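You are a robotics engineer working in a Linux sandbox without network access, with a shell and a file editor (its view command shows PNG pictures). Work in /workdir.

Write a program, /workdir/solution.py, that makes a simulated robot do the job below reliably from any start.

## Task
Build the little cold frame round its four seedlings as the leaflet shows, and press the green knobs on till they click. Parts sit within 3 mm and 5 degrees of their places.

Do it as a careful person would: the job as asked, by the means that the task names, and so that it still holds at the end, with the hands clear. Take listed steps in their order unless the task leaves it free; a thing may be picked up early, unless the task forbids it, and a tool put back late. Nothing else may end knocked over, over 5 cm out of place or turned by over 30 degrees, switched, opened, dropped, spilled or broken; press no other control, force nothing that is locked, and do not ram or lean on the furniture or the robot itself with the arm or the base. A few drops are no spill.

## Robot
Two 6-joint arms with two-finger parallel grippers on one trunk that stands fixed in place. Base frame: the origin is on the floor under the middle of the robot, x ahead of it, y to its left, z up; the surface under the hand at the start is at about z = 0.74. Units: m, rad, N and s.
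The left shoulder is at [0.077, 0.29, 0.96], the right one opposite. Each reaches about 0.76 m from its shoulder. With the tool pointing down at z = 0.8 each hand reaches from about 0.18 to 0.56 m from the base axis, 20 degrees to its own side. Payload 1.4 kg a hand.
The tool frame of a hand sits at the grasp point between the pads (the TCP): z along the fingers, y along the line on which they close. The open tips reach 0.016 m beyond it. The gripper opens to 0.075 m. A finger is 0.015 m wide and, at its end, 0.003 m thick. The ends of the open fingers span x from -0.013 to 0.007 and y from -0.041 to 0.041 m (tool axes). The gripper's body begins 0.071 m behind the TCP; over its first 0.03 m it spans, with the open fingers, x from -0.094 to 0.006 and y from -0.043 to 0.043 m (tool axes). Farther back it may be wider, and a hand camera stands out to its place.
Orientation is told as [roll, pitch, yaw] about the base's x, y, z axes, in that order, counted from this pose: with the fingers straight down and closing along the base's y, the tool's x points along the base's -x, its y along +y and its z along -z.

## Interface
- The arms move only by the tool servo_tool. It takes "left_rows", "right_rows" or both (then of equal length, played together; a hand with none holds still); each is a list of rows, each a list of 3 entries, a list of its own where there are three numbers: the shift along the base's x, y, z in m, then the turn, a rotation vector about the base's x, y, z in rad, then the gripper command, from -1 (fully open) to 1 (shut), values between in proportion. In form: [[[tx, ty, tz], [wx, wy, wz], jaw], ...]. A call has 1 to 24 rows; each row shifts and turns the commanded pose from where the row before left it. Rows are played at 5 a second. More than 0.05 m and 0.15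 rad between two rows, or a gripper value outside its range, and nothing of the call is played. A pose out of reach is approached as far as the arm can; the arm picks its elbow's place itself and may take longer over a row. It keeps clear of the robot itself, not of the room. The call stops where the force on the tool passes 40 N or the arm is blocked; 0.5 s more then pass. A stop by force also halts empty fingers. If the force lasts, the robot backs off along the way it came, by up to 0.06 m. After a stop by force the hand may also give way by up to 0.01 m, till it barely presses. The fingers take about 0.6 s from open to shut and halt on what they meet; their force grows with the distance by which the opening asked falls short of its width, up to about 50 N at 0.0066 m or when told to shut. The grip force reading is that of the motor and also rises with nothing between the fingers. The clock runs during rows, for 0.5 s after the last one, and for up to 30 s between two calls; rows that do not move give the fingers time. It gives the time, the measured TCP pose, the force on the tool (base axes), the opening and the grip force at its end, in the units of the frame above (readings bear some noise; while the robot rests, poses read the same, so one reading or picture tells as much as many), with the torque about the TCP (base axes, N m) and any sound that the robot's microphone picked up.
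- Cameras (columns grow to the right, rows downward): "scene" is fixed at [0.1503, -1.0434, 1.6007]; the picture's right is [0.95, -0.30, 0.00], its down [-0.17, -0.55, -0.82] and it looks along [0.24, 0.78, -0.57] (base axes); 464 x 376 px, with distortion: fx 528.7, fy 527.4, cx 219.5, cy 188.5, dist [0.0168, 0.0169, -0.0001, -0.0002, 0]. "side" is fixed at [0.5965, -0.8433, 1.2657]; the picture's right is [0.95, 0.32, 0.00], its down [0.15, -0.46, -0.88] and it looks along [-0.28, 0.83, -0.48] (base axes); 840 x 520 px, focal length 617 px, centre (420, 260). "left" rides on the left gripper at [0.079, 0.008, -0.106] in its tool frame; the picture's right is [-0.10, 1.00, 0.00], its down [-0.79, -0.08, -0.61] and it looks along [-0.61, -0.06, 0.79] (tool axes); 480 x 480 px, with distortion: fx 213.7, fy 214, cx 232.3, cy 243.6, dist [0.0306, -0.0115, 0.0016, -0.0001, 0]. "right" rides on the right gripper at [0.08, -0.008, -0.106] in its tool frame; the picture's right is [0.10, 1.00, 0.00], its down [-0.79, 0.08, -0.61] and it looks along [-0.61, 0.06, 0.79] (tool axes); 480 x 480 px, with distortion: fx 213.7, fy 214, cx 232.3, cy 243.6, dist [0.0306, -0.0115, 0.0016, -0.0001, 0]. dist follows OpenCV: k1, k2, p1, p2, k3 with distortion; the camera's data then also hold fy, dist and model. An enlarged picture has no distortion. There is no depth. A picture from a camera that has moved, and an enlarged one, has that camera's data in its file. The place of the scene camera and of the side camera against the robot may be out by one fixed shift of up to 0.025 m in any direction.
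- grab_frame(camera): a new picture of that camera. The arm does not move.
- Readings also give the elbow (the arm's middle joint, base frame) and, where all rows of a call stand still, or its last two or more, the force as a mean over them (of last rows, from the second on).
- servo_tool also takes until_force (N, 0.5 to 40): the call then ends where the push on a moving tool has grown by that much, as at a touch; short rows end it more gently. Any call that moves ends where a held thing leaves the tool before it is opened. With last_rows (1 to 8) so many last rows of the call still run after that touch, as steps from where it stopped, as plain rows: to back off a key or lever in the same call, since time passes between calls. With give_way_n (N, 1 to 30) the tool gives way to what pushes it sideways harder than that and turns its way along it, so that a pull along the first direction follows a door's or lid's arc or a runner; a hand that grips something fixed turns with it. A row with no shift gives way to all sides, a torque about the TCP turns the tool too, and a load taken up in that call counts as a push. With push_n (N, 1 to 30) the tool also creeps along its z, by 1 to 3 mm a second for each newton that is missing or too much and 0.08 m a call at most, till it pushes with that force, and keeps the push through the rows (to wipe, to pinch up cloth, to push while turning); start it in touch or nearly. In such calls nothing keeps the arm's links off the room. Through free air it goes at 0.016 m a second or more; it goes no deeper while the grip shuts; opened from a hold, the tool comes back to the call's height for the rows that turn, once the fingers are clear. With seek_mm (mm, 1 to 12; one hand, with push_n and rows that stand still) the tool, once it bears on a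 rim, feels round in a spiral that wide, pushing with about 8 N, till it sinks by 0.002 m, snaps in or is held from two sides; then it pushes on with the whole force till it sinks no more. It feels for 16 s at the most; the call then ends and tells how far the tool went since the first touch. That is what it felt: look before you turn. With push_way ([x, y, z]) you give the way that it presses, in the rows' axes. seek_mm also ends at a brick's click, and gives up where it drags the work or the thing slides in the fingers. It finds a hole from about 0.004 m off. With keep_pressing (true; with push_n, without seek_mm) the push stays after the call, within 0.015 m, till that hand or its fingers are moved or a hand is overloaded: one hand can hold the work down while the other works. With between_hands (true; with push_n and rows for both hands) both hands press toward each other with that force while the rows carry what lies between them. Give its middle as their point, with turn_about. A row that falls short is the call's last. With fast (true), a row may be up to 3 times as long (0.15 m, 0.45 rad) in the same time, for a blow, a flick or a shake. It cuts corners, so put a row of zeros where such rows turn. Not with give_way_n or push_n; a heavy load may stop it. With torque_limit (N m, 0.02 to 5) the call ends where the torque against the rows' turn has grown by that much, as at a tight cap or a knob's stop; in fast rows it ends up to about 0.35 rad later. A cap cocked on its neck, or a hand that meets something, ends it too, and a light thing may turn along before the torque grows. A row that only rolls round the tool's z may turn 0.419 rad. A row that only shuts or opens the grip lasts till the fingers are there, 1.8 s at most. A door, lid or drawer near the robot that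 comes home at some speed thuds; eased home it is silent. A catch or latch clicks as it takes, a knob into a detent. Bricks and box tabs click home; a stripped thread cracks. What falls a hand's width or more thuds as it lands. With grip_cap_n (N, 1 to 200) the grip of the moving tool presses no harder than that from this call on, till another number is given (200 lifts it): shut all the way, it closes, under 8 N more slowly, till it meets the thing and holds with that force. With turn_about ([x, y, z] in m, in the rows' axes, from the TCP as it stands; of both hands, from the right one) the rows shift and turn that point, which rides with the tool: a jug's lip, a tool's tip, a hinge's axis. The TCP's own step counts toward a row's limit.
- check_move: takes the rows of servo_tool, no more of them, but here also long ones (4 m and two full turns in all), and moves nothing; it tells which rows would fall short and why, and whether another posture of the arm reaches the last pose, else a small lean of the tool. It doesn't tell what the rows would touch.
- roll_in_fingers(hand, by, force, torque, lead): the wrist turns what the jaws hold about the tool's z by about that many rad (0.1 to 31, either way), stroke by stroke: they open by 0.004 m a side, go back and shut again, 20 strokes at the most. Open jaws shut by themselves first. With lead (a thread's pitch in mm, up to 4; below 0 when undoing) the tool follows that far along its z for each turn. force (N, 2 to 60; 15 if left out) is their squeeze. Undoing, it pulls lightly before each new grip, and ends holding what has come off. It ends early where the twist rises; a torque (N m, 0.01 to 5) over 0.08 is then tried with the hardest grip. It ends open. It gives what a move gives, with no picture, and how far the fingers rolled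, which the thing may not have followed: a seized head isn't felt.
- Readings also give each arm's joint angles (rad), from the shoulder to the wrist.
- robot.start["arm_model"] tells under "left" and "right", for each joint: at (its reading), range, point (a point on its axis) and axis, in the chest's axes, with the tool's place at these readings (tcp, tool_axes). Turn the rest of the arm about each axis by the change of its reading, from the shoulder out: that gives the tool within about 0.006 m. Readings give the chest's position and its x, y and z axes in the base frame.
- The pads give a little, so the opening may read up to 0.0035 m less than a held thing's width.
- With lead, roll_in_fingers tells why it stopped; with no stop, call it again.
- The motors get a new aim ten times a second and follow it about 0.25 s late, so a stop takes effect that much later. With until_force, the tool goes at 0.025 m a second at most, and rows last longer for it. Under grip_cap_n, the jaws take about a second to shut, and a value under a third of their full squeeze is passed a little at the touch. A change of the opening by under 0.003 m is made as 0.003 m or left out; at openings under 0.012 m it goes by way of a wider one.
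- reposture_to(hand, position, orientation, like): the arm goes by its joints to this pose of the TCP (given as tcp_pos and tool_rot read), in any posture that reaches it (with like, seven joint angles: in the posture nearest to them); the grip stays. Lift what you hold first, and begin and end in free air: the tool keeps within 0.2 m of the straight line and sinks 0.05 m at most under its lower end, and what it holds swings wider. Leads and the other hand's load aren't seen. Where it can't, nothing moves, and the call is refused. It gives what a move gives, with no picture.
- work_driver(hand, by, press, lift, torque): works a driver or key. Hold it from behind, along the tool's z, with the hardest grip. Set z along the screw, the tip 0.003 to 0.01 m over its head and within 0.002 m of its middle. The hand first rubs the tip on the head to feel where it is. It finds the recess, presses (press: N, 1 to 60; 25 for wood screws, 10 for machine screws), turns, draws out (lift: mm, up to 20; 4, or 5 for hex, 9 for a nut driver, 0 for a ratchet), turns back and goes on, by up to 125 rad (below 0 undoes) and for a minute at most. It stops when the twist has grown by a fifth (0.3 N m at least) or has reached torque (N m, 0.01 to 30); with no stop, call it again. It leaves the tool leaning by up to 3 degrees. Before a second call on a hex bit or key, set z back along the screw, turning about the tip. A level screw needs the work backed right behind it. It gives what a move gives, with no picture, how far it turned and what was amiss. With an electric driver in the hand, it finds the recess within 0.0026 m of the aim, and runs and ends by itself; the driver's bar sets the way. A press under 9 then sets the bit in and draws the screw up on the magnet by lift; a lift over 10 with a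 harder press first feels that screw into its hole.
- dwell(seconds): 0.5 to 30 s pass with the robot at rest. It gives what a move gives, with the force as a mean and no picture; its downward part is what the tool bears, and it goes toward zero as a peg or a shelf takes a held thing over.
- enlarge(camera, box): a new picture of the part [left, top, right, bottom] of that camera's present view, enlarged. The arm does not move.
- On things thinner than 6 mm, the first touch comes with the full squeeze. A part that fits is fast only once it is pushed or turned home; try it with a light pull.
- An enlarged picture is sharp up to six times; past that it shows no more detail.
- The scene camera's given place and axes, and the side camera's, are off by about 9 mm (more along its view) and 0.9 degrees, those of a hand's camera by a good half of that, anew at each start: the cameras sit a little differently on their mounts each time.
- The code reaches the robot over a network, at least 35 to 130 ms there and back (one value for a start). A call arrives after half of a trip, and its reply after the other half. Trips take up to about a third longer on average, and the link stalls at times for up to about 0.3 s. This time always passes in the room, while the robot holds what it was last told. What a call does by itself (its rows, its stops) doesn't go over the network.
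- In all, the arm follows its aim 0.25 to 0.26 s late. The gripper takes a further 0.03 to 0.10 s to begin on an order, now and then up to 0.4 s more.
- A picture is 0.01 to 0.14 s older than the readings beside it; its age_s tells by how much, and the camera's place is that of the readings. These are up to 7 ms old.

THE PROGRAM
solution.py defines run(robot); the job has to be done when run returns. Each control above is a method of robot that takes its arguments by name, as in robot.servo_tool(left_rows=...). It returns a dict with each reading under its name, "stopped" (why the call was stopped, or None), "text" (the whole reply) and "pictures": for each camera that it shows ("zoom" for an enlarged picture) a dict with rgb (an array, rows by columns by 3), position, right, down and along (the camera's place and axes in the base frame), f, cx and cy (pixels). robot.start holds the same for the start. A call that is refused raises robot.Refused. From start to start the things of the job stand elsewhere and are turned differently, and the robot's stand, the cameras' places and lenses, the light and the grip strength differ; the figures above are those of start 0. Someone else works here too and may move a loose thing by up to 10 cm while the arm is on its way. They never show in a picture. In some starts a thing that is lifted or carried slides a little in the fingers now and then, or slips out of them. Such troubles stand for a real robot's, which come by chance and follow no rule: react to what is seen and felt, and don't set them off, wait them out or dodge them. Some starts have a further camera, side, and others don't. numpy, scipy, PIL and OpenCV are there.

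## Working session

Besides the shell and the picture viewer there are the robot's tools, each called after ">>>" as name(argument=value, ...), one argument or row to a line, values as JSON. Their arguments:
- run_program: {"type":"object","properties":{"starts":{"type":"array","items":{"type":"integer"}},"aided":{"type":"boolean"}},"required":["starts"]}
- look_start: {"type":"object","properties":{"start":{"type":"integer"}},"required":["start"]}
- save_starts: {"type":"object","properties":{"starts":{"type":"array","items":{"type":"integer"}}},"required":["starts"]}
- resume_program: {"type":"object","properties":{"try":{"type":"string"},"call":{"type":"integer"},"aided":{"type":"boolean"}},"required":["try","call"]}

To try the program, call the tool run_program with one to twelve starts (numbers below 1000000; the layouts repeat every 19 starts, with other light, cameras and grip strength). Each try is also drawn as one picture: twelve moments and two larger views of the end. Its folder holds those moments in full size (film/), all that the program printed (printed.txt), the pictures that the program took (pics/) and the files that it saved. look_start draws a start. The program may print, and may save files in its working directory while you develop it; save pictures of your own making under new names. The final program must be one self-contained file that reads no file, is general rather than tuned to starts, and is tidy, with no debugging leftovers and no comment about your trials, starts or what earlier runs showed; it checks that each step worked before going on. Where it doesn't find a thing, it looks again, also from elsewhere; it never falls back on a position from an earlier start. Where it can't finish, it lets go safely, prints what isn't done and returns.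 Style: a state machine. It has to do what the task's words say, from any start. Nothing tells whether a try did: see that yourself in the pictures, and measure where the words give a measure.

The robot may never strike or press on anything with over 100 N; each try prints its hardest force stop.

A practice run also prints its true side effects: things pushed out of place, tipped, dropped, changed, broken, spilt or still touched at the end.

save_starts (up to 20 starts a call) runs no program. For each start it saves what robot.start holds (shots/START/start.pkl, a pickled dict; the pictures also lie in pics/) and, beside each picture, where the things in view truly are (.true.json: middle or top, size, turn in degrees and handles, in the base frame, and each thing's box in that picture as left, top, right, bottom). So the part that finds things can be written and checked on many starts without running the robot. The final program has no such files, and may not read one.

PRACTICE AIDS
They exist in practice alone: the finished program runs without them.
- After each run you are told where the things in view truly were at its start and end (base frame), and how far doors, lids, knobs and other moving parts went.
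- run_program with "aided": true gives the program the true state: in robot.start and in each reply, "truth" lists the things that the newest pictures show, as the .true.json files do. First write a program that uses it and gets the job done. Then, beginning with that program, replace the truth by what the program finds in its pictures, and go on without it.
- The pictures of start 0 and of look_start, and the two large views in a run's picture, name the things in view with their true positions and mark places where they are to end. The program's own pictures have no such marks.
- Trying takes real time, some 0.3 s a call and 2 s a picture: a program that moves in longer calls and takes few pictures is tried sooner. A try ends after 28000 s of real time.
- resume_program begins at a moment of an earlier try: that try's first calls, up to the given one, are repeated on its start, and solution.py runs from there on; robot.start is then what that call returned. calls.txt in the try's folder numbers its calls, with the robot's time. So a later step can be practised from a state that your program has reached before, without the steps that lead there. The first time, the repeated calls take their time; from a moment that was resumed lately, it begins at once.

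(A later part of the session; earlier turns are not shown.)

```bash
cd /workdir; cat src/c_vision.py src/d_arm.py
```

```text
from b_shapes import *

# ----------------------------------------------------------------------------
# Vision: a colour search finds things, an edge fit measures them.
# ----------------------------------------------------------------------------

WORK_AREA = (0.18, 0.84, -0.6, 0.68)
CELL = 4 * MM


def camera_pose(picture):
    pose = shift(*picture['position'])
    pose[:3, :3] = Rotation.from_matrix(np.transpose([picture[k] for k in ('right', 'down', 'along')])).as_matrix()
    return pose


def project(picture, pose, points):
    """Pixels and depths of points in the world, for a camera at the pose."""
    seen = carry(inverse(pose), points)
    depth = np.maximum(seen[..., 2], 0.005)
    return seen[..., :2] / depth[..., None] * picture['f'] + (picture['cx'], picture['cy']), depth


def lookup(image, pixels):
    flat = pixels.reshape(len(pixels), -1, 2).astype(np.float32)
    values = cv2.remap(image, flat, None, cv2.INTER_LINEAR, borderMode=cv2.BORDER_REPLICATE)
    return values.reshape(pixels.shape[:-1] + image.shape[2:])


def ramp(values, low, high):
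    return np.clip((values - low) / (high - low), 0, 1)


class View(Node):
    """A picture, its camera's pose, and the part of it that the robot's solids (screens) leave clear."""

    def __init__(self, picture, mount, hand=None, screens=(), table_colour=None):
        super().__init__(mount, hand)
        self.picture, self.table_colour = picture, table_colour
        self.rgb = picture['rgb'].astype(np.float32)
        self.maps = None
        self.clear = np.zeros(self.rgb.shape[:2], np.float32)
        self.clear[3:-3, 3:-3] = 1
        for corners in screens:
            pixels, depth = self.project(corners)
            if depth.max() > 0.02:
                cv2.fillConvexPoly(self.clear, cv2.convexHull(pixels.astype(np.int32)), 0)
        self.clear = cv2.erode(self.clear, np.ones((5, 5), np.uint8))

    def project(self, points):
        return project(self.picture, self.pose, points)

    def colours(self):
        """Warmth, greenness and brightness."""
        red, green, blue = np.moveaxis(np.log(cv2.GaussianBlur(self.rgb, (0, 0), 0.9) + 6), 2, 0)
        return np.dstack([red - blue, green - (red + blue) / 2, (red + green + blue) / 3])

    def measure_table(self):
        pixels = self.project(grid(np.arange(0.25, 0.7, 0.01), np.arange(-0.45, 0.5, 0.01), [TABLE]))[0]
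        colours = lookup(self.colours(), pixels)[lookup(self.clear, pixels) > 0.5]
        wood = colours[colours[:, 0] > np.percentile(colours[:, 0], 70) - 0.15]
        self.table_colour = np.median(wood, 0)

    def colour_map(self, name):
        if self.maps is None:
            warm, green, light = np.moveaxis(self.colours() - self.table_colour.astype(np.float32), 2, 0)
            cold, plant = ramp(warm, -0.1, -0.3), ramp(green, 0.13, 0.25)
            self.maps = {'pale': cold * (1 - plant) * ramp(light, -0.8, -0.4), 'dark': ramp(light, -0.25, -0.6),
                         'pine': ramp(green, 0.02, 0.055) * ramp(warm, -0.3, -0.12) * ramp(light, -0.4, -0.1) * (1 - plant),
                         'knob': plant * ramp(warm, -0.2, -0.4), 'leaf': plant * ramp(warm, -0.4, -0.2)}
        return self.maps[name]


def search(shape, views, area=WORK_AREA, level=TABLE, count=4):
    """Upright poses at which the shape's colour marks match the views, the best first, with their scores."""
    pad = int(max(norm(points[:, :2]).max() for _, _, points in shape.marks) / CELL) + 2
    xs, ys = [np.arange(low - pad * CELL, high + pad * CELL, CELL) for low, high in (area[:2], area[2:])]
    plane = np.dstack([*np.meshgrid(xs, ys, indexing='ij'), np.zeros((len(xs), len(ys)))])
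    layers = {}
    for name, z in {(name, z) for name, _, points in shape.marks for z in points[:, 2]}:
        total, weight = 0.0, 1e-3
        for view in views:
            pixels, depth = view.project(plane + (0, 0, level + z))
            trust = lookup(view.clear, pixels) * (0.4 / np.maximum(depth, 0.2)).astype(np.float32)
            total, weight = total + trust * lookup(view.colour_map(name), pixels), weight + trust
        layers[name, z] = total / weight
    yaws = np.arange(0, shape.symmetry, 6 * DEG) if shape.symmetry else [0.0]
    scores = np.zeros((len(yaws), len(xs) - 2 * pad, len(ys) - 2 * pad), np.float32)
    for score, yaw in zip(scores, yaws):
        for name, weight, points in shape.marks:
            for (i, j), z in zip(np.round(carry(turn('z', yaw), points)[:, :2] / CELL).astype(int) + pad, points[:, 2]):
                score += layers[name, z][i:i + score.shape[0], j:j + score.shape[1]] * (weight / len(points))
    scores /= sum(weight for _, weight, _ in shape.marks if weight > 0)
    found, apart = [], int(min(shape.radius, 0.04) / CELL) + 1
    for _ in range(count):
        k, i, j = np.unravel_index(scores.argmax(), scores.shape)
        found.append((shift(xs[i + pad], ys[j + pad], level) @ turn('z', yaws[k]), float(scores[k, i, j])))
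        scores[:, max(i - apart, 0):i + apart, max(j - apart, 0):j + apart] = -1
    return found


def spread(x=0.0, y=0.0, z=0.0, roll=0.0, pitch=0.0, yaw=0.0, about=None):
    """How far a pose may be off (mm and degrees), along and about the axes of a frame in the thing."""
    sizes = np.array([x * MM, y * MM, z * MM, roll * DEG, pitch * DEG, yaw * DEG])
    axes, pivot = (np.eye(3), np.zeros(3)) if about is None else (about[:3, :3], about[:3, 3])
    columns = np.block([[axes, np.cross(pivot, axes.T).T], [np.zeros((3, 3)), axes]])
    return (columns * sizes)[:, sizes > 0]


def visible_edges(thing, view, others):
    """The thing's edge samples that nothing hides in the view."""
    eye = view.pose[:3, 3]
    own_eye = carry(inverse(thing.pose), eye[None])[0]
    edges = thing.shape.edges_from(own_eye)
    edges = edges[~thing.shape.opaque.hides(edges[:, :3], own_eye, -0.25 * MM)]
    places = carry(thing.pose, edges[:, :3])
    shown = lookup(view.clear, view.project(places)[0]) > 0.5
    rays = unit(places - eye)
    for other in others:
        centre = other.middle() - eye
        near = shown & (norm(np.cross(rays, centre)) < other.shape.radius + 0.002)
        if other is not thing and near.any():
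            shown[near] = ~other.hides(places[near] - 0.002 * rays[near], eye)
    return edges[shown]


class Probe:
    """The edges that a view shows across a thing's edge samples, and how a change of pose moves the samples."""

    def __init__(self, thing, view, edges):
        local = inverse(view.pose) @ thing.pose
        points, along = carry(local, edges[:, :3]), edges[:, 3:6] @ local[:3, :3].T
        depth, focal = np.maximum(points[:, 2:], 0.005), view.picture['f']
        flat = points[:, :2] / depth
        self.tangent = unit(along[:, :2] - flat * along[:, 2:])
        self.normal = self.tangent[:, ::-1] * (1, -1)
        self.pixels = flat * focal + (view.picture['cx'], view.picture['cy'])
        self.pull = np.hstack([self.normal, -(self.normal * flat).sum(1, keepdims=True)]) * focal / depth
        self.thing, self.view, self.points, self.tints = thing, view, points, edges[:, 6:]

    def jacobian(self, node):
        local = inverse(node.pose) @ self.view.pose
        pull = self.pull @ local[:3, :3].T * (self.thing.rides_on(node) - self.view.rides_on(node))
        return np.hstack([pull, np.cross(carry(local, self.points), pull)])

    def scan(self, half):
        """Offsets (pixels) of the edges within half a width, and their strengths from 0 to 1."""
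        offsets = np.arange(-half - 1, half + 1.01, 0.5)
        across = self.pixels[:, None] + offsets[:, None] * self.normal[:, None]
        profile = sum(lookup(self.view.rgb, across + k * self.tangent[:, None]) for k in (-1.5, -0.5, 0.5, 1.5)) / 4
        slope = profile[:, 2:] - profile[:, :-2]
        size = norm(slope) * (np.einsum('nkc,nc->nk', slope, self.tints) >= 0)
        size = cv2.GaussianBlur(size, (5, 1), 1.0)
        before, middle, after = size[:, :-2], size[:, 1:-1], size[:, 2:]
        peak = (middle > before) & (middle >= after)
        exact = offsets[2:-2] + peak * 0.25 * (before - after) / np.minimum(before - 2 * middle + after, -1e-6)
        contrast = middle / (profile[:, 2:-2].mean(2) + 40)
        return exact, peak * ramp(contrast, 0.015, 0.1)


def attract(jacobian, trust, offsets, strengths, start, steps, widths):
    """Draws each of the trial steps toward the nearest edges. Gives the best one, and how well each sample lies on an edge."""
    rows, middle = np.arange(len(jacobian)), (offsets.shape[1] - 1) / 2
    pairs = (jacobian[:, :, None] * jacobian[:, None]).reshape(len(rows), -1)
    for width in widths:
        bell = np.exp(-0.5 * (np.arange(-int(6 * width), int(6 * width) + 1) / (2 * width)) ** 2)[None]
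        pull, aim = [cv2.filter2D(table, -1, bell, borderType=cv2.BORDER_CONSTANT)
                     for table in (strengths.astype(float), strengths * offsets)]
        for _ in range(3):
            bins = np.round(2 * steps @ jacobian.T + middle).astype(int).clip(0, offsets.shape[1] - 1)
            support = pull[rows, bins].clip(1e-6, None)
            weights = support / (support + 0.3) * trust / (0.35 * width) ** 2
            normal = (weights @ pairs).reshape(len(steps), len(start), -1) + np.eye(len(start))
            slope = (weights * aim[rows, bins] / support) @ jacobian - start
            steps = np.linalg.solve(normal, slope[..., None])[..., 0]
    best = (support.clip(0, 1) @ trust - 0.08 * norm(steps + start) ** 2).argmax()
    return steps[best], support[best].clip(0, 1)


def fit(freedoms, things, views, others=()):
    """Moves nodes within their freedoms till the things' edges match the views. Gives each thing's matching share."""
    owners = np.repeat(range(len(freedoms)), [freedom.shape[1] for freedom in freedoms.values()])
    amounts, random = np.zeros(len(owners)), np.random.default_rng(0)
    for boldness, count in ((1.0, 100), (0.2, 20), (0.0, 1)):
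        seen = [(thing, view, visible_edges(thing, view, others)) for thing in things for view in views]
        probes = [Probe(*sighting) for sighting in seen if len(sighting[2]) >= 8]
        if not probes:
            return np.zeros(len(things))
        jacobian = np.block([[probe.jacobian(node) @ freedom for node, freedom in freedoms.items()] for probe in probes])
        sizes = np.array([len(probe.pixels) for probe in probes])
        doubt = min(boldness * np.percentile(norm(jacobian), 80), 25.0)
        offsets, strengths = [np.vstack(part) for part in zip(*[probe.scan(int(2.5 * doubt) + 4) for probe in probes])]
        trust, step = np.repeat(20 / np.maximum(sizes, 60), sizes), 0 * amounts
        widths = np.geomspace(max(doubt / 4, 1.0), 1.0 if boldness else 0.7, 3)
        for owner in range(len(freedoms) if boldness else 1):
            steps = np.where(owners == owner, random.normal(0, 1.1 * boldness, (count, len(owners))), step)
            steps[0] = step
            step, support = attract(jacobian, trust, offsets, strengths, amounts, steps, widths)
        for owner, (node, freedom) in enumerate(freedoms.items()):
            node.offset = node.offset @ twist(freedom @ step[owners == owner])
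        amounts += step
    sampled = np.repeat([things.index(probe.thing) for probe in probes], sizes)
    return np.bincount(sampled, support, len(things)) / np.bincount(sampled, None, len(things)).clip(40, None)
from c_vision import *

# ----------------------------------------------------------------------------
# The arms: kinematics, solids and motion.
# ----------------------------------------------------------------------------

UPPER_ARM, FOREARM, WRIST, ELBOW_BEND = 0.264, 0.2522, 0.0739, 0.2402
FINGER_TIP = shift(0.044, 0, 0.1664)
LOWER = np.array([-2.583, -1.536, 0.035, -1.536, 0.035, -2.059])
UPPER = np.array([3.019, 2.059, 3.054, 1.536, 3.107, 2.059])
DOWN = turn('y', np.pi)
SHOULDER = shift(z=0.96)
OPEN = 0.075

FINGER_SECTIONS = [((-8, 7), 3, 16), ((-23, 8), 5, -2), ((-40, 10), 8, -20), ((-58, 11), 14, -35),
                   ((-92, 13), 18, -49), ((-92, 13), 18, -62)]
FINGER = Shape([np.vstack([grid(x, (0, y), [z]) for x, y, z in pair]) for pair in zip(FINGER_SECTIONS, FINGER_SECTIONS[1:])],
               [line((5.95, 2.88, 13), (5.9, 5.6, -2), ANY, 1), line((3, 0, 14.2), (-4, 0, 14.2), ANY, 1),
                line((-7.14, 0, 12), (-17.8, 0, 0), ANY, 1), line((4.55, 1.2, 16), (4.55, 1.9, 16), ANY, 0.15)], spacing=7)
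FINGER.opaque = Shape([block(1, 1, (-61, -60))])
PALM = Shape([block((-94, 12), 48, (-95, -53)), drum((-190, 31), (-95, 31), x=-44), block((-14, 70), 12, (-112, -100)),
              carry(shift(79, 0, -106) @ turn('y', -0.66), block(12, 20, 12))], spacing=14)
LINKS = [Shape([block(40, 40, (-40, 300))], spacing=40), Shape([block(42, 36, (-30, 280))], spacing=25),
         Shape([block((-92, 36), 36, (-30, 108))], spacing=20)]


def chain(side, joints):
    """Poses of the upper arm, the forearm, the wrist and the tool. The side is 1 on the right and -1 on the left."""
    q = np.moveaxis(joints, -1, 0)
    upper = shift(0.06, -0.3 * side) @ SHOULDER @ turn('z', side * q[0]) @ shift(0.02) @ turn('y', q[1])
    fore = upper @ shift(z=UPPER_ARM) @ turn('y', q[2] - ELBOW_BEND)
    wrist = fore @ shift(z=FOREARM) @ turn('y', q[3] + ELBOW_BEND)
    return upper, fore, wrist, wrist @ shift(z=WRIST) @ turn('x', side * (q[4] - np.pi / 2)) @ turn('z', side * q[5]) @ FINGER_TIP


def solve(side, tool):
    """Joint angles for a pose of the tool, and by how much the arm could stretch farther."""
    hand = inverse(shift(0.06, -0.3 * side) @ SHOULDER) @ tool @ inverse(FINGER_TIP)
    swing = np.arctan2(hand[..., 1, 3], hand[..., 0, 3])
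    hand = turn('z', -swing) @ hand
    sway, pitch = -np.arcsin(hand[..., 1, 2].clip(-1, 1)), np.arctan2(hand[..., 0, 2], hand[..., 2, 2]) % (2 * np.pi)
    roll = heading(turn('x', -sway) @ turn('y', -pitch) @ hand)
    out, up = hand[..., 0, 3] - 0.02 - WRIST * np.sin(pitch), hand[..., 2, 3] - WRIST * np.cos(pitch)
    span = np.hypot(out, up)
    elbow = np.arccos(((span ** 2 - UPPER_ARM ** 2 - FOREARM ** 2) / (2 * UPPER_ARM * FOREARM)).clip(-1, 1))
    lift = np.arctan2(out, up) - np.arctan2(FOREARM * np.sin(elbow), UPPER_ARM + FOREARM * np.cos(elbow))
    joints = [side * swing, lift, elbow + ELBOW_BEND, pitch - lift - elbow - ELBOW_BEND, side * sway + np.pi / 2, side * roll]
    return np.stack(joints, -1), UPPER_ARM + FOREARM - span


def hand_pose(point, bearing, tilt):
    """The tool at the point, leaning from the vertical so that the fingers point toward the bearing."""
    return shift(*np.moveaxis(np.asarray(point), -1, 0)) @ turn('z', bearing) @ turn('y', -tilt) @ DOWN


def finger_poses(opening):
    return shift(y=opening / 2), shift(y=-opening / 2) @ np.diag([1.0, -1.0, 1.0, 1.0])


STAND = Thing('stand', np.eye(4), shape=Shape([block((-170, 167), 440, (810, 862)), block((-75, 0), 40, (860, 1600)),
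                                               block((10, 110), (250, 350), (860, 1000)),
                                               block((10, 110), (-350, -250), (860, 1000))], spacing=200))

# What the readings leave out: joint offsets, the joints' give under the hand's weight, the seat of the
# camera, and the seat of the arm.
OFFSETS, GIVE, CAMERA_SEAT, ARM_SEAT = slice(0, 6), slice(6, 10), slice(10, 16), slice(16, 21)
ERROR_SIZES = np.array([0.02, 0.02, 0.02, 0.035, 0.025, 0.035] + [0.02] * 4 + [0.005] * 3 + [0.008] * 3
                       + [0.005, 0.003, 0.01, 0.01, 0.01])


def levers(side, joints):
    """How far the hand's weight hangs out from each of the four joints that bear it."""
    upper, fore, wrist, tool = chain(side, joints)
    weight = (tool @ shift(-0.04, 0, -0.1))[..., :3, 3]
    pivots = [(upper, 1), (fore, 1), (wrist, 1), (wrist @ shift(z=WRIST), 0)]
    return np.stack([np.cross(pose[..., :3, axis], weight - pose[..., :3, 3])[..., 2] * (-1 if axis else -side)
                     for pose, axis in pivots], -1)


class Arm:
    """One arm. Joints and poses are the true ones, as far as the calibration knows, unless named as read.

    The hand is a node at the tool, made anew after each move; views and the held thing ride on it.
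    """

    def __init__(self, robot, name):
        self.robot, self.name, self.side = robot, name, 1 if name == 'right' else -1
        self.reading, self.errors = robot.start, np.zeros(len(ERROR_SIZES))
        self.lens = {key: robot.start['pictures'][name][key] for key in ('f', 'cx', 'cy')}
        self.size = robot.start['pictures'][name]['rgb'].shape[0]
        self.given_mount = inverse(chain(self.side, self.read_joints())[3]) @ camera_pose(robot.start['pictures'][name])
        self.opening, self.table_colour, self.held = self.read('width'), None, None
        self.postures = self.sample_postures()
        self.renew_hand()

    def read(self, key):
        return self.reading[f'{self.name}_{key}']

    def read_joints(self):
        return np.delete(self.read('joint angles'), 2)

    def bend(self, joints, errors):
        sag = levers(self.side, joints) * errors[GIVE]
        return errors[OFFSETS] + np.insert(sag, [0, 4], 0, axis=-1)

    @staticmethod
    def seat(errors):
        return SHOULDER @ twist([*errors[ARM_SEAT], 0]) @ inverse(SHOULDER)

    def tool_at(self, read_joints, errors):
        return self.seat(errors) @ chain(self.side, read_joints + self.bend(read_joints, errors))[3]

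    def mount_at(self, errors):
        return self.given_mount @ twist(errors[CAMERA_SEAT])

    @property
    def joints(self):
        return self.read_joints() + self.bend(self.read_joints(), self.errors)

    @property
    def mount(self):
        return self.mount_at(self.errors)

    def renew_hand(self):
        self.hand = Node(self.frames(self.joints)[3])
        if self.held:
            self.held.parent = self.hand

    def frames(self, joints):
        return [self.seat(self.errors) @ pose for pose in chain(self.side, joints)]

    def as_read(self, joints):
        return joints - self.bend(joints - self.errors[OFFSETS], self.errors)

    def slack(self, joints):
        """The least angle left to a joint's stop or to the stretched elbow."""
        aim = self.as_read(joints)
        return np.minimum(np.minimum(aim - LOWER, UPPER - aim).min(-1), (aim[..., 2] - ELBOW_BEND) / 2 - 0.05)

    def posture(self, tool):
        """Joints for a pose of the tool, and their slack, which is below 0 where the pose is out of reach."""
        joints, spare = solve(self.side, inverse(self.seat(self.errors)) @ tool)
        return joints, np.where(spare > 0, self.slack(joints), spare - 0.1)

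    def sample_postures(self):
        """A stock of postures over the table to choose viewpoints from."""
        draw = np.random.default_rng(0).uniform((-1.2, 0.18, 0.83, -2.1, -0.3, -0.6), (1.4, 0.6, 1.16, 2.1, 0.9, 0.6), (40000, 6))
        swing, radius, height, bearing, tilt, sway = draw.T
        swing = swing * self.side
        points = np.stack([0.06 + radius * np.cos(swing), radius * np.sin(swing) - 0.3 * self.side, height], 1)
        joints, slack = self.posture(hand_pose(points, swing + bearing, tilt) @ turn('x', sway))
        return joints[(slack > 0.12) & (points[:, 0] > 0.22) & (abs(points[:, 1]) < 0.5)]

    def cameras(self, postures):
        return self.frames(postures)[3] @ self.mount

    def in_sight(self, postures, points):
        """For each posture and point: whether the camera has it clear of the fingers, and how far away it is."""
        cameras = self.cameras(postures)
        pixels = project(self.lens, cameras, points)[0] / self.size
        limit = np.clip(0.42 + 0.9 * (abs(pixels[..., 0] - 0.5) - 0.15), 0.42, 0.6)
        shown = (abs(pixels[..., 0] - 0.5) < 0.46) & (pixels[..., 1] > 0.04) & (pixels[..., 1] < limit)
        return shown, norm(points - cameras[:, None, :3, 3])

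    def parts(self, joints=None, opening=None):
        """The fingers, the palm and the links, as things."""
        *links, tool = self.frames(self.joints if joints is None else joints)
        fingers = finger_poses(max(self.read('width'), self.opening) if opening is None else opening)
        return ([Thing('finger', tool @ pose, shape=FINGER) for pose in fingers] + [Thing('palm', tool, shape=PALM)]
                + [Thing('link', pose, shape=shape) for pose, shape in zip(links, LINKS)])

    def call(self, control, **arguments):
        self.reading = getattr(self.robot, control)(**arguments)
        self.renew_hand()
        return self.reading

    def play(self, steps, speed=1.0, **options):
        """Plays steps of the commanded pose. Tells why the arm stopped, if it did."""
        jaw = float(np.clip(1 - 2 * self.opening / OPEN, -1, 1))
        rows = []
        for step in steps:
            count = int(max(norm(step[:3]) / 0.049, norm(step[3:]) / 0.147) / speed) + 1
            rows += [[(step[:3] / count).tolist(), (step[3:] / count).tolist(), jaw]] * count
        for first in range(0, len(rows), 24):
            stop = self.call('servo_tool', **{f'{self.name}_rows': rows[first:first + 24]}, **options)['stopped']
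            if stop:
                return stop
        return None

    def steps_through(self, postures):
        poses = chain(self.side, self.as_read(np.vstack([self.joints, postures])))[3]
        return step_between(poses[:-1], poses[1:])

    def swing(self, legs):
        """Straight moves of the joints from posture to posture, with a short rest between them."""
        stations, postures = [self.joints, *legs], []
        for start, end in zip(stations, stations[1:]):
            path = np.linspace(start, end, 200)
            steps = self.steps_through(path)[1:]
            rows = np.cumsum(np.maximum(norm(steps[:, :3]) / 0.044, norm(steps[:, 3:]) / 0.132))
            cuts = np.searchsorted(rows, np.linspace(0, rows[-1], int(rows[-1]) + 2)[1:-1])
            postures += [*path[cuts + 1], end, end]
        return self.play(self.steps_through(postures[:-1]))

    def glide(self, steps, **options):
        """Straight moves of the hand; each step counts from where it is now."""
        return self.play(self.steps_through(self.posture(stepped(self.frames(self.joints)[3], steps))[0]), 0.6, **options)

    def bring(self, tool, **options):
        """Takes the hand to a pose near by, sideways before downward, and nudges it till the readings show it there."""
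        step = step_between(self.hand.pose, tool)
        goal = stepped(self.frames(self.joints)[3], step)
        stop = self.glide([step * (1, 1, 0, 1, 1, 1), step] if step[2] < -0.01 else [step], **options)
        for _ in range(3):
            step = step_between(self.hand.pose, goal)
            if stop or norm(step * (1, 1, 0.3, 0.06, 0.06, 0.06)) < 0.7 * MM:
                break
            stop = self.glide([step * (0.7, 0.7, 0.4, 0.7, 0.7, 0.7)], **options)
        return stop

    def rise(self, height, **options):
        return self.glide([[0, 0, height, 0, 0, 0]], **options)

    def rest(self, **options):
        return self.play(np.zeros((1, 6)), **options)

    def snap(self, points, margin):
        """A picture without distortion from the hand's camera, enlarged to the points and a margin in pixels."""
        low, high = np.zeros(2), np.full(2, float(self.size))
        if points is not None:
            pixels = project(self.lens, self.hand.pose @ self.mount, points)[0].clip(0, self.size)
            half = np.clip(np.ptp(pixels, axis=0).max() / 2 + margin, 50, self.size / 2)
            middle = np.clip((pixels.min(0) + pixels.max(0)) / 2, half, self.size - half)
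            low, high = middle - half, middle + half
        return self.robot.enlarge(camera=self.name, box=[int(v) for v in (*low, *high)])['pictures']['zoom']

    def grip(self, opening, **options):
        self.opening = opening
        self.rest(**options)

    def room(self, joints, obstacles, table=True):
        """How far the hand, the wrist, the forearm and the held thing keep from the obstacles."""
        parts = self.parts(joints)
        if self.held:
            parts.append(Thing(self.held.kind, parts[2].pose @ self.held.offset))
        return clearance(parts[:3] + parts[4:], obstacles, table)

    def route(self, goal, obstacles, margin=0.015):
        """The shortest chain of straight joint moves to the goal that keeps clear, or None."""
        ends, weights = np.stack([self.joints, goal]), np.array([3, 3, 2, 1.3, 1, 0.7])
        tight = self.room(ends, obstacles)

        def clear(path):
            away = norm(self.frames(path)[3][:, None, :3, 3] - self.frames(ends)[3][:, :3, 3])
            needed = np.minimum((tight - 0.002 + 0.15 * away).min(1), margin)
            level = self.held is None or lean(self.frames(path)[3] @ self.held.offset) < max(25 * DEG, lean(self.held.pose) + 0.1)
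            return (self.room(path, obstacles) >= needed) & level

        def passable(start, end):
            count = int(norm((end - start) * weights) / 0.1) + 3
            path = np.linspace(start, end, count)
            return all(clear(path[k::4]).all() for k in (2, 0, 1, 3) if k < count)

        if passable(*ends):
            return [goal]
        random = np.random.default_rng(0)
        for scatter in (0.06, 0.15, 0.3):
            blend = random.uniform(-0.3, 1.3, (150, 1)).clip(0, 1)
            nodes = ends[0] + blend * (ends[1] - ends[0]) + random.normal(0, scatter, (150, 6)) / weights * 2
            nodes[:, 1:3] -= random.uniform(0, 0.25 + scatter, (150, 2)) * (1, 0.5)
            nodes = nodes[self.slack(nodes) > 0.02]
            nodes = np.vstack([ends, nodes[clear(nodes)][:60]])
            lengths, checked = norm((nodes[:, None] - nodes) * weights) + 0.5, {(0, 1): False}
            lengths[0, 1] = np.inf
            while len(checked) < 150:
                before = dijkstra(lengths, indices=0, return_predecessors=True)[1]
                order = [1]
                while order[0] > 0:
                    order.insert(0, before[order[0]])
                if order[0] < 0:
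                    break
                for leg in zip(order, order[1:]):
                    if leg not in checked:
                        checked[leg] = passable(*nodes[list(leg)])
                    if not checked[leg]:
                        lengths[leg] = np.inf
                        break
                else:
                    return list(nodes[order[1:]])
        return None
```

```bash
cd /workdir; cat src/e_bench.py
```

```text
from d_arm import *

# ----------------------------------------------------------------------------
# The bench: both arms, the things on the table, and ways to look at them.
# ----------------------------------------------------------------------------

PARKED = np.array([-0.5, 0.0, 1.55, 1.4, np.pi / 2, -0.5])
UNSEEN = Thing('unseen', np.eye(4), shape=Shape([
    block((170, 900), 800, (740, 890)),
    np.vstack([block((520, 900), 800, [740] * 2), block((670, 900), 800, [1000] * 2)])], spacing=400))
FINGER_TIPS = np.array([[0.004, OPEN / 2, 0.012], [0.004, -OPEN / 2, 0.012]])
HAND_DOUBT = spread(1.5, 1.5, 1.0, 0.3, 0.3, 0.3, about=shift(0.05, 0, -0.1))

# For each kind that stands on the table: how many there are, and the least score of a match.
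STOCK = {'leaflet': (1, 0.6), 'base': (1, 0.6), 'frame': (1, 0.7), 'post rack': (1, 0.55), 'pane rack': (1, 0.5),
         'lid': (2, 0.72), 'pot': (4, 0.55), 'knob': (4, 0.3)}


def holder_doubt(thing):
    """How a thing may stand otherwise in its holder, or on the table if it has none."""
    if thing.parent is None:
        return spread(4, 4, 0.5, 0.2, 0.2, 3 * bool(thing.shape.symmetry))
    return spread(2.5, 0.4, 0.3, 2, 0.2, 0.4) if 'pane' in thing.kind else spread(0.7, 0.7, 0.4, 0.4, 0.4, 1.5)


class Trouble(Exception):
    """A step did not work."""


class Bench:
    def __init__(self, robot):
        self.arms = [Arm(robot, 'left'), Arm(robot, 'right')]
        self.things = [UNSEEN]
        self.base = None

    def all(self, kind):
        return [thing for thing in self.things if thing.kind == kind]

    def riders(self, node):
        return [thing for thing in self.things if thing.rides_on(node)]

    def other(self, arm):
        return self.arms[arm is self.arms[0]]

    def obstacles(self, arm):
        return [thing for thing in self.things if thing is not arm.held] + [STAND] + self.other(arm).parts()

    # Getting about.

    def travel(self, arm, joints):
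        legs = arm.route(joints, self.obstacles(arm))
        if legs is None and self.park(self.other(arm)):
            legs = arm.route(joints, self.obstacles(arm))
        if legs is None:
            raise Trouble(f'the {arm.name} arm finds no clear way')
        stop = arm.swing(legs)
        if stop:
            raise Trouble(f'the {arm.name} arm was stopped on its way: {stop}')

    def park(self, arm):
        """Takes the arm out of the way if it can. Tells whether it moved."""
        legs = abs(arm.joints - PARKED).max() > 0.15 and arm.route(PARKED, self.obstacles(arm))
        return bool(legs) and not arm.swing(legs)

    def make_way(self, arm, postures):
        if arm.room(postures, self.other(arm).parts(), table=False).min() < 0.03:
            self.park(self.other(arm))

    def tour(self, arm, postures):
        """Takes the arm to each of the postures, always to the nearest one next."""
        left = list(postures)
        while left:
            self.travel(arm, left.pop(int(np.argmin(norm(np.array(left) - arm.joints)))))
            yield

    # Looking.

    def look(self, arm, points=None, margin=12):
        """A view from the arm's camera, enlarged to the points."""
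        parts = arm.parts()[:3] + self.other(arm).parts()
        screens = [carry(part.pose, solid) for part in parts for solid in part.shape.solids[:2 if part is parts[2] else None]]
        view = View(arm.snap(points, margin), arm.mount, arm.hand, screens, arm.table_colour)
        if points is None and arm.table_colour is None:
            view.measure_table()
            arm.table_colour = view.table_colour
        return view

    def first_clear(self, arm, postures, costs, points=None):
        """The cheapest of the postures in which the arm has room, and from which the other arm leaves the points in view."""
        order = np.argsort(costs)[:np.isfinite(costs).sum()]
        screens = [] if points is None else self.other(arm).parts()[2:]
        for first in range(0, min(len(order), 1500), 20):
            batch = order[first:first + 20]
            for k in batch[arm.room(postures[batch], self.obstacles(arm)) > 0.025]:
                eye = arm.cameras(postures[k])[:3, 3]
                if sum(screen.hides(points, eye).mean() for screen in screens) < 0.15:
                    return k
        raise Trouble(f'the {arm.name} arm finds no place to look from')

    def cover(self, arm, points, count):
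        """Postures that together show the points from near by, each from several places."""
        postures = arm.postures[arm.frames(arm.postures)[3][:, 2, 3] > 0.98]
        shown, distance = arm.in_sight(postures, points)
        eyes, chosen = arm.cameras(postures)[:, :3, 3], []
        steepness = (eyes[:, 2:] - points[:, 2]) / distance
        worth, need = shown * ramp(distance, 0.8, 0.5) * ramp(steepness, 0.45, 0.8), np.ones(len(points))
        for _ in range(count):
            fresh = np.all([norm(eyes - eyes[k]) > 0.1 for k in chosen], axis=0)
            chosen.append(self.first_clear(arm, postures, -(worth @ need) * fresh))
            need *= 1 - 0.6 * worth[chosen[-1]]
        return postures[chosen]

    def watch(self, arm, points, elevation=50 * DEG, across=None):
        """Takes the arm to where it sees the points well, obliquely to the direction across."""
        postures = np.vstack([arm.joints, arm.postures])
        shown, distance = arm.in_sight(postures, points)
        sights = unit(arm.cameras(postures)[:, :3, 3] - points.mean(0))
        costs = 20 * (1 - shown.mean(1)) + distance.mean(1).clip(0.22, None) / 0.08 + 0.3 * norm(postures - arm.joints)
        costs += ((np.arcsin(sights[:, 2]) - elevation) / (15 * DEG)) ** 2
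        if across is not None:
            costs += 4 * (abs(unit(sights[:, :2]) @ unit(across[:2])) - 0.4) ** 2
        costs[0] -= 1.0
        best = self.first_clear(arm, postures, costs, points)
        if best:
            self.travel(arm, postures[best])

    def nearer_arm(self, point):
        return self.arms[int(point[1] < 0)]

    # Calibration.

    def sight_fingers(self, arm):
        """Where the tips of the open fingers are in the camera's frame."""
        arm.grip(OPEN)
        view = View(arm.snap(carry(arm.hand.pose, block((-10, 7), 42, (-15, 16)) * MM), 12), arm.mount, arm.hand)
        fingers = [Thing('finger', pose, arm.hand, FINGER) for pose in finger_poses(OPEN)]
        for size in (1.0, 0.3):
            shares = fit({view: size * spread(3, 3, 3, 0.5, 0.5, 0.5)}, fingers, [view])
        return carry(inverse(view.offset), FINGER_TIPS) if shares.min() > 0.5 else None

    def sight_base(self, view):
        """The base's pose as a view from an arm that is not yet calibrated has it, or None."""
        found = search(SHAPES['base'], [view], level=TABLE + BOARD * MM, count=1)[0][0]
        for yaw in (0, 90, 12, -12, 45, -45):
            base = Thing('base', found @ turn('z', yaw * DEG))
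            ray = unit((inverse(base.pose) @ view.pose)[:3, 3])
            if fit({base: np.c_[spread(8, 8, 8, 3, 3, 4), np.r_[0.03 * ray, 0, 0, 0]]}, [base], [view]) > 0.75:
                fit({base: spread(5, 5, 5, 2, 2, 2)}, [base], [view])
                return base.pose
        return None

    def varied_postures(self, arm, count):
        """Postures that show the whole base and differ as much as they can."""
        shown, distance = arm.in_sight(arm.postures, self.base.corners())
        steep = arm.cameras(arm.postures)[:, 2, 3] - TABLE > 0.55 * distance.mean(1)
        postures = arm.postures[shown.all(1) & steep & (distance.mean(1) < 0.5)]
        apart, chosen = norm(postures - postures.mean(0)), []
        for _ in range(count):
            chosen.append(postures[self.first_clear(arm, postures, -apart)])
            apart = np.min([norm((postures - joints) * (2, 2, 2, 2, 2, 0.7)) for joints in chosen], axis=0)
        return chosen

    def calibrate(self, sightings, tips):
        """Finds the arms' errors and the base's place. Gives the misfit of each sighting.

        sightings: (arm, read joints, the base in the camera); tips: for each arm, its finger tips in the camera.
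        """
        def unpack(values):
            errors = dict(zip(self.arms, values[3:].reshape(2, -1) * ERROR_SIZES))
            return shift(*values[:2], TABLE + BOARD * MM) @ turn('z', values[2]), errors

        def misfits(values):
            base, errors = unpack(values)
            poses = [arm.tool_at(joints, errors[arm]) @ arm.mount_at(errors[arm]) @ seen for arm, joints, seen in sightings]
            of_base = untwist(inverse(base) @ np.array(poses)) / ([0.8 * MM] * 3 + [0.15 * DEG] * 3)
            of_tips = [(carry(arm.mount_at(errors[arm]), seen) - FINGER_TIPS) / (0.2 * MM) for arm, seen in tips.items()]
            return np.r_[of_base.ravel(), np.ravel(of_tips), values[3:]]

        start = np.r_[self.base.pose[:2, 3], heading(self.base.pose), np.ravel([arm.errors / ERROR_SIZES for arm in self.arms])]
        solution = least_squares(misfits, start, loss='soft_l1', f_scale=2.5, x_scale='jac')
        self.base.offset, errors = unpack(solution.x)
        for arm in self.arms:
            arm.errors = errors[arm]
            arm.renew_hand()
        return norm(solution.fun[:6 * len(sightings)].reshape(-1, 6))

    # Finding things.

    def spot(self, kind, views, area=WORK_AREA):
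        """Adds the things of the kind that the views show and that are missing from the known ones."""
        count, least = STOCK[kind]
        for pose, score in search(SHAPES[kind], views, area, TABLE + BOARD * MM * (kind == 'base'), count + 2):
            known = self.all(kind)
            if score > least and len(known) < count and all(norm((pose - thing.pose)[:2, 3]) > 0.025 for thing in known):
                thing = Thing(kind, pose)
                fit({thing: spread(6, 6, yaw=4 * bool(thing.shape.symmetry))}, [thing], views, self.things)
                self.things.append(thing)

    def face_post(self, post, views):
        """Turns the post so that its grooves are where the views show them. Gives the share that matches."""
        trials = [Thing('post', post.offset @ turn('z', k * 90 * DEG), post.parent) for k in range(4)]
        others = [thing for thing in self.things if thing is not post]
        shares = [fit({trial: spread(2, 2, 0.7, 0.3, 0.3, 2)}, [trial], views, others)[0] for trial in trials]
        post.offset = trials[np.argmax(shares)].offset
        return max(shares)

    def fit_rack(self, rack, views, size):
        """Fits the rack with what stands in it. Gives the share of the rack that matches."""
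        fit({rack: size * spread(4, 4, 0.5, yaw=2)}, [rack], views, self.things)
        return fit({rack: spread(2, 2, 0.5, yaw=1)}, [rack], views, self.things)[0]

    def fill_rack(self, rack):
        """Looks at a rack from near by and adds the parts that stand in it."""
        if rack.kind == 'post rack':
            parts = [Thing('post', shift(0, y * MM, BOARD * MM), rack) for y in POST_HOLES]
        else:
            parts = [Thing('long pane' if y > 0 else 'short pane', shift(0, y * MM, SLOT_FLOOR * MM), rack) for y in PANE_SLOTS]
        self.things += parts
        points = np.vstack([part.corners() for part in parts + [rack]])
        arm = self.nearer_arm(points.mean(0))
        self.watch(arm, points[::max(1, len(points) // 30)], 60 * DEG)
        view = self.look(arm, points, 30)
        self.fit_rack(rack, [view], 2.0)
        for part in parts:
            if part.kind == 'post':
                share = self.face_post(part, [view])
            else:
                share = fit({part: holder_doubt(part)}, [part], [view], self.things)[0]
            if share < 0.25:
                self.things.remove(part)
```

```bash
cd /workdir; cat src/f_plan.py
```

```text
from e_bench import *

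# ----------------------------------------------------------------------------
# How each kind of part is held, where it goes, and which grasp suits a move.
# ----------------------------------------------------------------------------

class Handling:
    """How a kind of part is held and put in; given in millimetres, degrees and newtons.

    styles: (height on the part, offset along it, lean of the hand, depth toward the finger tips, cost).
    Each style is tried from a number of bearings. entry: how far above its seat the part first meets it.
    """

    def __init__(self, kind, width, styles, bearings, lift, hover=0, entry=0, squeeze=200, floor=-100, posts=()):
        height, along, tilt, depth, costs = np.array(styles, float).T
        grasps = shift(along * MM, 0, height * MM) @ turn('y', -tilt * DEG) @ DOWN @ shift(2 * MM, 0, -depth * MM)
        sunk = floor * MM - carry(grasps, FINGER.skin)[..., 2].min(1)
        grasps = shift(z=sunk.clip(0, None)) @ grasps
        around = [Thing(kind, shift(z=1.0))] + [Thing('post', shift(x * MM, 0, 1.0)) for x in posts]
        free = clearance([Thing('palm', shift(z=1.0) @ grasps, shape=PALM)], around) > 6 * MM
        free &= clearance([Thing('finger', shift(z=1.0) @ grasps, shape=FINGER)], around[1:]) > 3 * MM
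        self.grasps = turn('z', np.arange(bearings) * 2 * np.pi / bearings) @ grasps[free, None]
        self.costs = (costs + (abs(tilt - 15) / 35) ** 2)[free, None]
        self.width, self.lift, self.hover, self.entry = np.array([width, lift, hover, entry]) * MM
        self.squeeze = squeeze
        self.turns = range(0, bearings, max(1, round(SHAPES[kind].symmetry / (2 * np.pi) * bearings)))


def styles(heights, offsets, tilts, depths, price=0.0):
    """Every combination; the first height, offset and depth are the best ones."""
    return [(h, a, t, d, 0.3 * (h != heights[0]) + price * abs(a) + 1.0 * (d != depths[0]))
            for h, a, t, d in itertools.product(heights, offsets, tilts, depths)]


TILTS = (-15, 0, 10, 20, 30, 40, 50, 60)
HANDLING = {
    'base': Handling('base', 21, styles([-6], [-42, 42], TILTS, [13]), 2, lift=40, floor=-8),
    'pot': Handling('pot', 46, styles([42], [0], TILTS[1:], [2]) + [(43, -short, 64, 11, 1 + short / 3) for short in (0, 4, 7, 10)], 24,
                    lift=60, hover=80, entry=WELL_DEPTH, squeeze=10),
    'post': Handling('post', 22, styles([76, 58], [0], TILTS, [0]), 4, lift=55, hover=60, entry=TENON),
    'short pane': Handling('short pane', 4, styles([82, 64], [0, -20, 20, 35], TILTS, [0], 0.015), 2,
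                           lift=35, hover=125, entry=POST_HEIGHT, posts=(-65, 65)),
    'long pane': Handling('long pane', 4, styles([82, 64], [0, -25, 25, -50, 50], TILTS, [0], 0.015), 2,
                          lift=35, hover=125, entry=POST_HEIGHT, posts=(-95, 95)),
    'frame': Handling('frame', 26, styles([5], [0, -15], TILTS, [13], 0.03), 2, lift=40, hover=40, entry=PEG_TOP - POST_HEIGHT, floor=1.5),
    'knob': Handling('knob', 20, styles([16.5], [0], TILTS[1:], [4]), 24, lift=70, hover=35, entry=11.5, floor=3),
    'lid': Handling('lid', 20, styles([25], [0], TILTS[1:], [3]), 24, lift=55, hover=40, entry=5.7, floor=8)}
HANDLING['frame'].grasps = turn('z', 90 * DEG) @ HANDLING['frame'].grasps


def seat_at(x, y, z, yaw=0):
    return shift(x * MM, y * MM, z * MM) @ turn('z', yaw * DEG)


# The leaflet's steps in their order, each with its seats on the base.
SEATS = {'pot': [seat_at(x, y, -WELL_DEPTH) for x, y in WELLS],
         'post': [seat_at(x, y, 0, 180 + 90 * k) for k, (x, y) in enumerate(CORNERS)],
         'short pane': [seat_at(x, 0, 0, 90) for x in (-95, 95)],
         'long pane': [seat_at(0, y, 0) for y in (-65, 65)],
         'frame': [seat_at(0, 0, POST_HEIGHT)],
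         'knob': [seat_at(x, y, POST_HEIGHT + FRAME_HEIGHT) for x, y in CORNERS],
         'lid': [seat_at(x, 0, POST_HEIGHT + LEDGE) for x in (-44.5, 44.5)]}


def rate(arm, tools, rise, opening, obstacles=None):
    """What it costs to bring the hand straight down to each of the tool poses; infinite where it can't be done."""
    heights = shift(z=np.array([0, rise / 2, rise + 0.005]))
    joints, slack = arm.posture(heights @ tools[..., None, :, :])
    slack = slack.min(-1)
    costs = np.where(slack > 0.03, 0.08 / slack.clip(0.03, None), np.inf)
    if obstacles is not None and np.isfinite(costs).any():
        parts = arm.parts(joints[slack > 0.03].reshape(-1, 6), opening)
        fingers, rest = [clearance(group, obstacles).reshape(-1, 3).min(1) for group in (parts[:2], parts[2:3] + parts[4:])]
        tight = ramp(fingers, 8 * MM, 0) + 2 * ramp(rest, 25 * MM, 0)
        costs[slack > 0.03] += np.where((fingers > 1 * MM) & (rest > 5 * MM), tight, np.inf)
    return costs


class Seat(Node):
    """A place for a part. The part comes down from hover and first meets it at entry; both are heights above it."""

    def __init__(self, offset, parent, hover, entry):
        super().__init__(offset, parent)
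        self.hover, self.entry, self.part = hover, entry, None


Move = collections.namedtuple('Move', 'arm thing grasp seat')
PICK_GAP, RELEASE_GAP = 8 * MM, 3 * MM
RELAY, OUT_OF_REACH = 9.0, 40.0


def standing(pose):
    """The pose without the little lean that a part has in its holder."""
    return upright(pose, pose[2, 3]) if lean(pose) < 8 * DEG else pose


def pairing_costs(picks, places):
    """For each part and seat the cost of the best grasp for both, or of a relay between two grasps."""
    direct = (picks[..., None, :, :, :] + places).min((-1, -2, -3))
    apart = picks.min((-1, -2, -3)).clip(None, OUT_OF_REACH)[..., None] + places.min((-1, -2, -3)).clip(None, OUT_OF_REACH)
    return np.minimum(direct, apart + RELAY)


def cheapest_pairing(costs):
    """The least sum over the last two axes (parts and seats) when each part gets a seat of its own."""
    parts, seats = costs.shape[-2:]
    if parts > seats:
        return cheapest_pairing(np.swapaxes(costs, -1, -2))
    return np.min([costs[..., range(parts), order].sum(-1) for order in itertools.permutations(range(seats), parts)], axis=0)


class Planner(Bench):
    def __init__(self, robot):
        super().__init__(robot)
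        self.seats, self.homes = {}, {}

    def lay_out_seats(self):
        self.seats = {kind: [Seat(offset, self.base, HANDLING[kind].hover, HANDLING[kind].entry) for offset in offsets]
                      for kind, offsets in SEATS.items()}

    def free_seats(self, kind):
        return [seat for seat in self.seats[kind] if seat.part is None]

    def loose(self, kind):
        return [thing for thing in self.all(kind) if all(seat.part is not thing for seat in self.seats[kind])]

    def fixtures(self, without):
        return [thing for thing in self.things if thing is not without] + [STAND]

    def pick_costs(self, kind, poses, obstacles=None):
        """Costs by arm, style and bearing, on the last three axes."""
        handling = HANDLING[kind]
        tools = poses[..., None, None, :, :] @ handling.grasps
        costs = [rate(arm, tools, handling.lift, handling.width + 2 * PICK_GAP, obstacles) for arm in self.arms]
        return np.stack(costs, -3) + handling.costs

    def place_costs(self, kind, poses, hover, obstacles=None):
        """Costs by arm, style and bearing, with the part turned the best of the ways that look alike."""
        handling = HANDLING[kind]
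        tools = poses[..., None, None, :, :] @ handling.grasps
        costs = np.stack([rate(arm, tools, hover, handling.width + 2 * RELEASE_GAP, obstacles) for arm in self.arms], -3)
        return np.min([np.roll(costs, k, -1) for k in handling.turns], axis=0)

    def taken(self, seat, thing):
        return any(other is not thing and norm((other.pose - seat.pose)[:3, 3]) < 0.025 for other in self.all(thing.kind))

    def move_of(self, thing, seat, costs):
        arm, style, bearing = np.unravel_index(costs.argmin(), costs.shape)
        return Move(self.arms[arm], thing, HANDLING[thing.kind].grasps[style, bearing], seat)

    def stops(self, thing):
        """Places where the thing can be put down on its way."""
        handling = HANDLING[thing.kind]
        if thing.kind == 'post':
            holes = [(seat.offset, self.base) for seat in self.free_seats('post')]
            holes += [(seat_at(0, y, BOARD), rack) for rack in self.all('post rack') for y in POST_HOLES]
            stops = [Seat(offset @ turn('z', k * 90 * DEG), parent, handling.hover, handling.entry)
                     for offset, parent in holes for k in range(4)]
            return [stop for stop in stops if not self.taken(stop, thing)]
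        if 'pane' in thing.kind:
            stops = [Seat(seat_at(0, y, SLOT_FLOOR), rack, handling.hover, (SLOT_TOP - SLOT_FLOOR) * MM)
                     for rack in self.all('pane rack') for y in PANE_SLOTS]
            stops += [Seat(seat.offset, self.base, seat.hover, seat.entry) for seat in self.free_seats(thing.kind)]
            panes = [pane for pane in self.all('short pane') + self.all('long pane') if pane is not thing]
            return [stop for stop in stops if all(norm((pane.pose - stop.pose)[:3, 3]) > 0.025 for pane in panes)]
        x, y, yaw = grid(np.arange(0.27, 0.6, 0.03), np.arange(-0.36, 0.45, 0.03), (0, np.pi / 2)[:1 + bool(thing.shape.symmetry)]).T
        poses = shift(x, y, TABLE) @ turn('z', yaw)
        roomy = clearance([Thing(thing.kind, poses)], self.fixtures(thing), table=False) > 0.02
        return [Seat(pose, None, handling.lift, 0.0) for pose in poses[roomy]]

    def plan_relay(self, thing, picks, places):
        """A move to a stop from which another grasp or the other arm gets the thing to a seat."""
        stops = self.stops(thing)
        if not stops:
            return None
        poses, hover = np.array([stop.pose for stop in stops]), stops[0].hover

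        def legs(chosen, obstacles):
            first = picks + self.place_costs(thing.kind, poses[chosen], hover, obstacles)
            second = self.pick_costs(thing.kind, poses[chosen], obstacles) + places
            return first, first.min((1, 2, 3)) + second.min((1, 2, 3))

        likely = np.argsort(legs(slice(None), None)[1])[:12]
        first, totals = legs(likely, self.fixtures(thing))
        best = totals.argmin()
        return self.move_of(thing, stops[likely[best]], first[best]) if np.isfinite(totals[best]) else None

    def plan_move(self, kind):
        """The move that leaves the rest of the step easiest: near parts and hard seats go first, relays before all."""
        things, seats = self.loose(kind), self.free_seats(kind)
        staying = [other for other in self.fixtures(None) if other not in things]
        later = pairing_costs(self.pick_costs(kind, np.array([standing(thing.pose) for thing in things]), staying),
                              self.place_costs(kind, np.array([seat.pose for seat in seats]), seats[0].hover, staying))
        options = []
        for (i, thing), (j, seat) in itertools.product(enumerate(things), enumerate(seats)):
            if not self.taken(seat, thing):
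                rest = np.delete(np.delete(later, i, 0), j, 1)
                total = 0.7 * later[i, j] + (cheapest_pairing(rest) if rest.size else 0)
                options.append((total + 8 * thing.pose[0, 3] - 0.3 * later[:, j].min(), i, j))
        for _, i, j in sorted(options):
            obstacles = self.fixtures(things[i])
            picks = self.pick_costs(kind, standing(things[i].pose), obstacles)
            places = self.place_costs(kind, seats[j].pose, seats[j].hover, obstacles)
            if (picks + places).min() < RELAY:
                return self.move_of(things[i], seats[j], picks + places)
            move = np.isfinite(picks.min() + places.min()) and self.plan_relay(things[i], picks, places)
            if move:
                return move
        raise Trouble(f'no grasp gets a {kind} to its place')

    def slides(self, thing):
        """Poses to which the base or the rack can be slid, not far from where it stood, and what each costs."""
        home = self.homes.setdefault(thing, thing.pose)
        places = np.vstack([[0, 0, 0], ring(0.015, 0, count=6), ring(0.03, 0), ring(0.043, 0)])
        poses = (shift(*places.T)[:, None] @ home @ turn('z', np.array([0, -9, 9, -17, 17, -25, 25]) * DEG)).reshape(-1, 4, 4)
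        poses = np.concatenate([thing.pose[None], poses])
        steps = step_between(thing.pose, poses)
        group = self.riders(thing)
        others = [other for other in self.things if other not in group]
        room = np.min([clearance([Thing(part.kind, stepped(thing.pose, share * steps) @ inverse(thing.pose) @ part.pose)
                                  for part in group], others, table=False) for share in (0.5, 1.0)], axis=0)
        costs = 2 + norm(steps[:, :3]) / 0.03 + norm(steps[:, 3:]) / 0.4 + 0.4 * (0.005 - room).clip(0, None) / MM
        costs[0] = 0
        return poses, costs

    def plan_slide(self, kind):
        """A move that slides the empty base or the pane rack, if that brings parts or seats into easy reach."""
        rack, = self.all('pane rack')
        base_is_empty = len(self.riders(self.base)) == 1
        if not base_is_empty and 'pane' not in kind:
            return None
        racks, efforts = self.slides(rack)
        bases, base_costs = self.slides(self.base) if base_is_empty else (self.base.pose[None], np.zeros(1))
        efforts = efforts + base_costs[:, None]
        for step in ('post', 'short pane', 'long pane', 'frame'):
            things, seats = self.loose(step), self.free_seats(step)
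            if things and seats:
                sources = [racks @ thing.offset if thing.parent is rack else thing.pose[None] for thing in things]
                picks = self.pick_costs(step, np.stack(np.broadcast_arrays(*sources), 1))
                places = self.place_costs(step, bases[:, None] @ [seat.offset for seat in seats], seats[0].hover)
                efforts = efforts + cheapest_pairing(np.array([pairing_costs(picks, place) for place in places]))
        to_base, to_rack = np.unravel_index(efforts.argmin(), efforts.shape)
        if base_is_empty and to_base:
            handles, goal = [self.base], bases[to_base] @ inverse(self.base.pose)
        elif 'pane' in kind and to_rack:
            handles, goal = self.riders(rack)[1:], racks[to_rack] @ inverse(rack.pose)
        else:
            return None
        costs = [self.pick_costs(handle.kind, standing(handle.pose), self.fixtures(handle))
                 + self.pick_costs(handle.kind, goal @ standing(handle.pose)) for handle in handles]
        best = int(np.argmin([cost.min() for cost in costs]))
        if not np.isfinite(costs[best].min()):
            return None
        return self.move_of(handles[best], Seat(goal @ standing(handles[best].pose), None, None, None), costs[best])
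```

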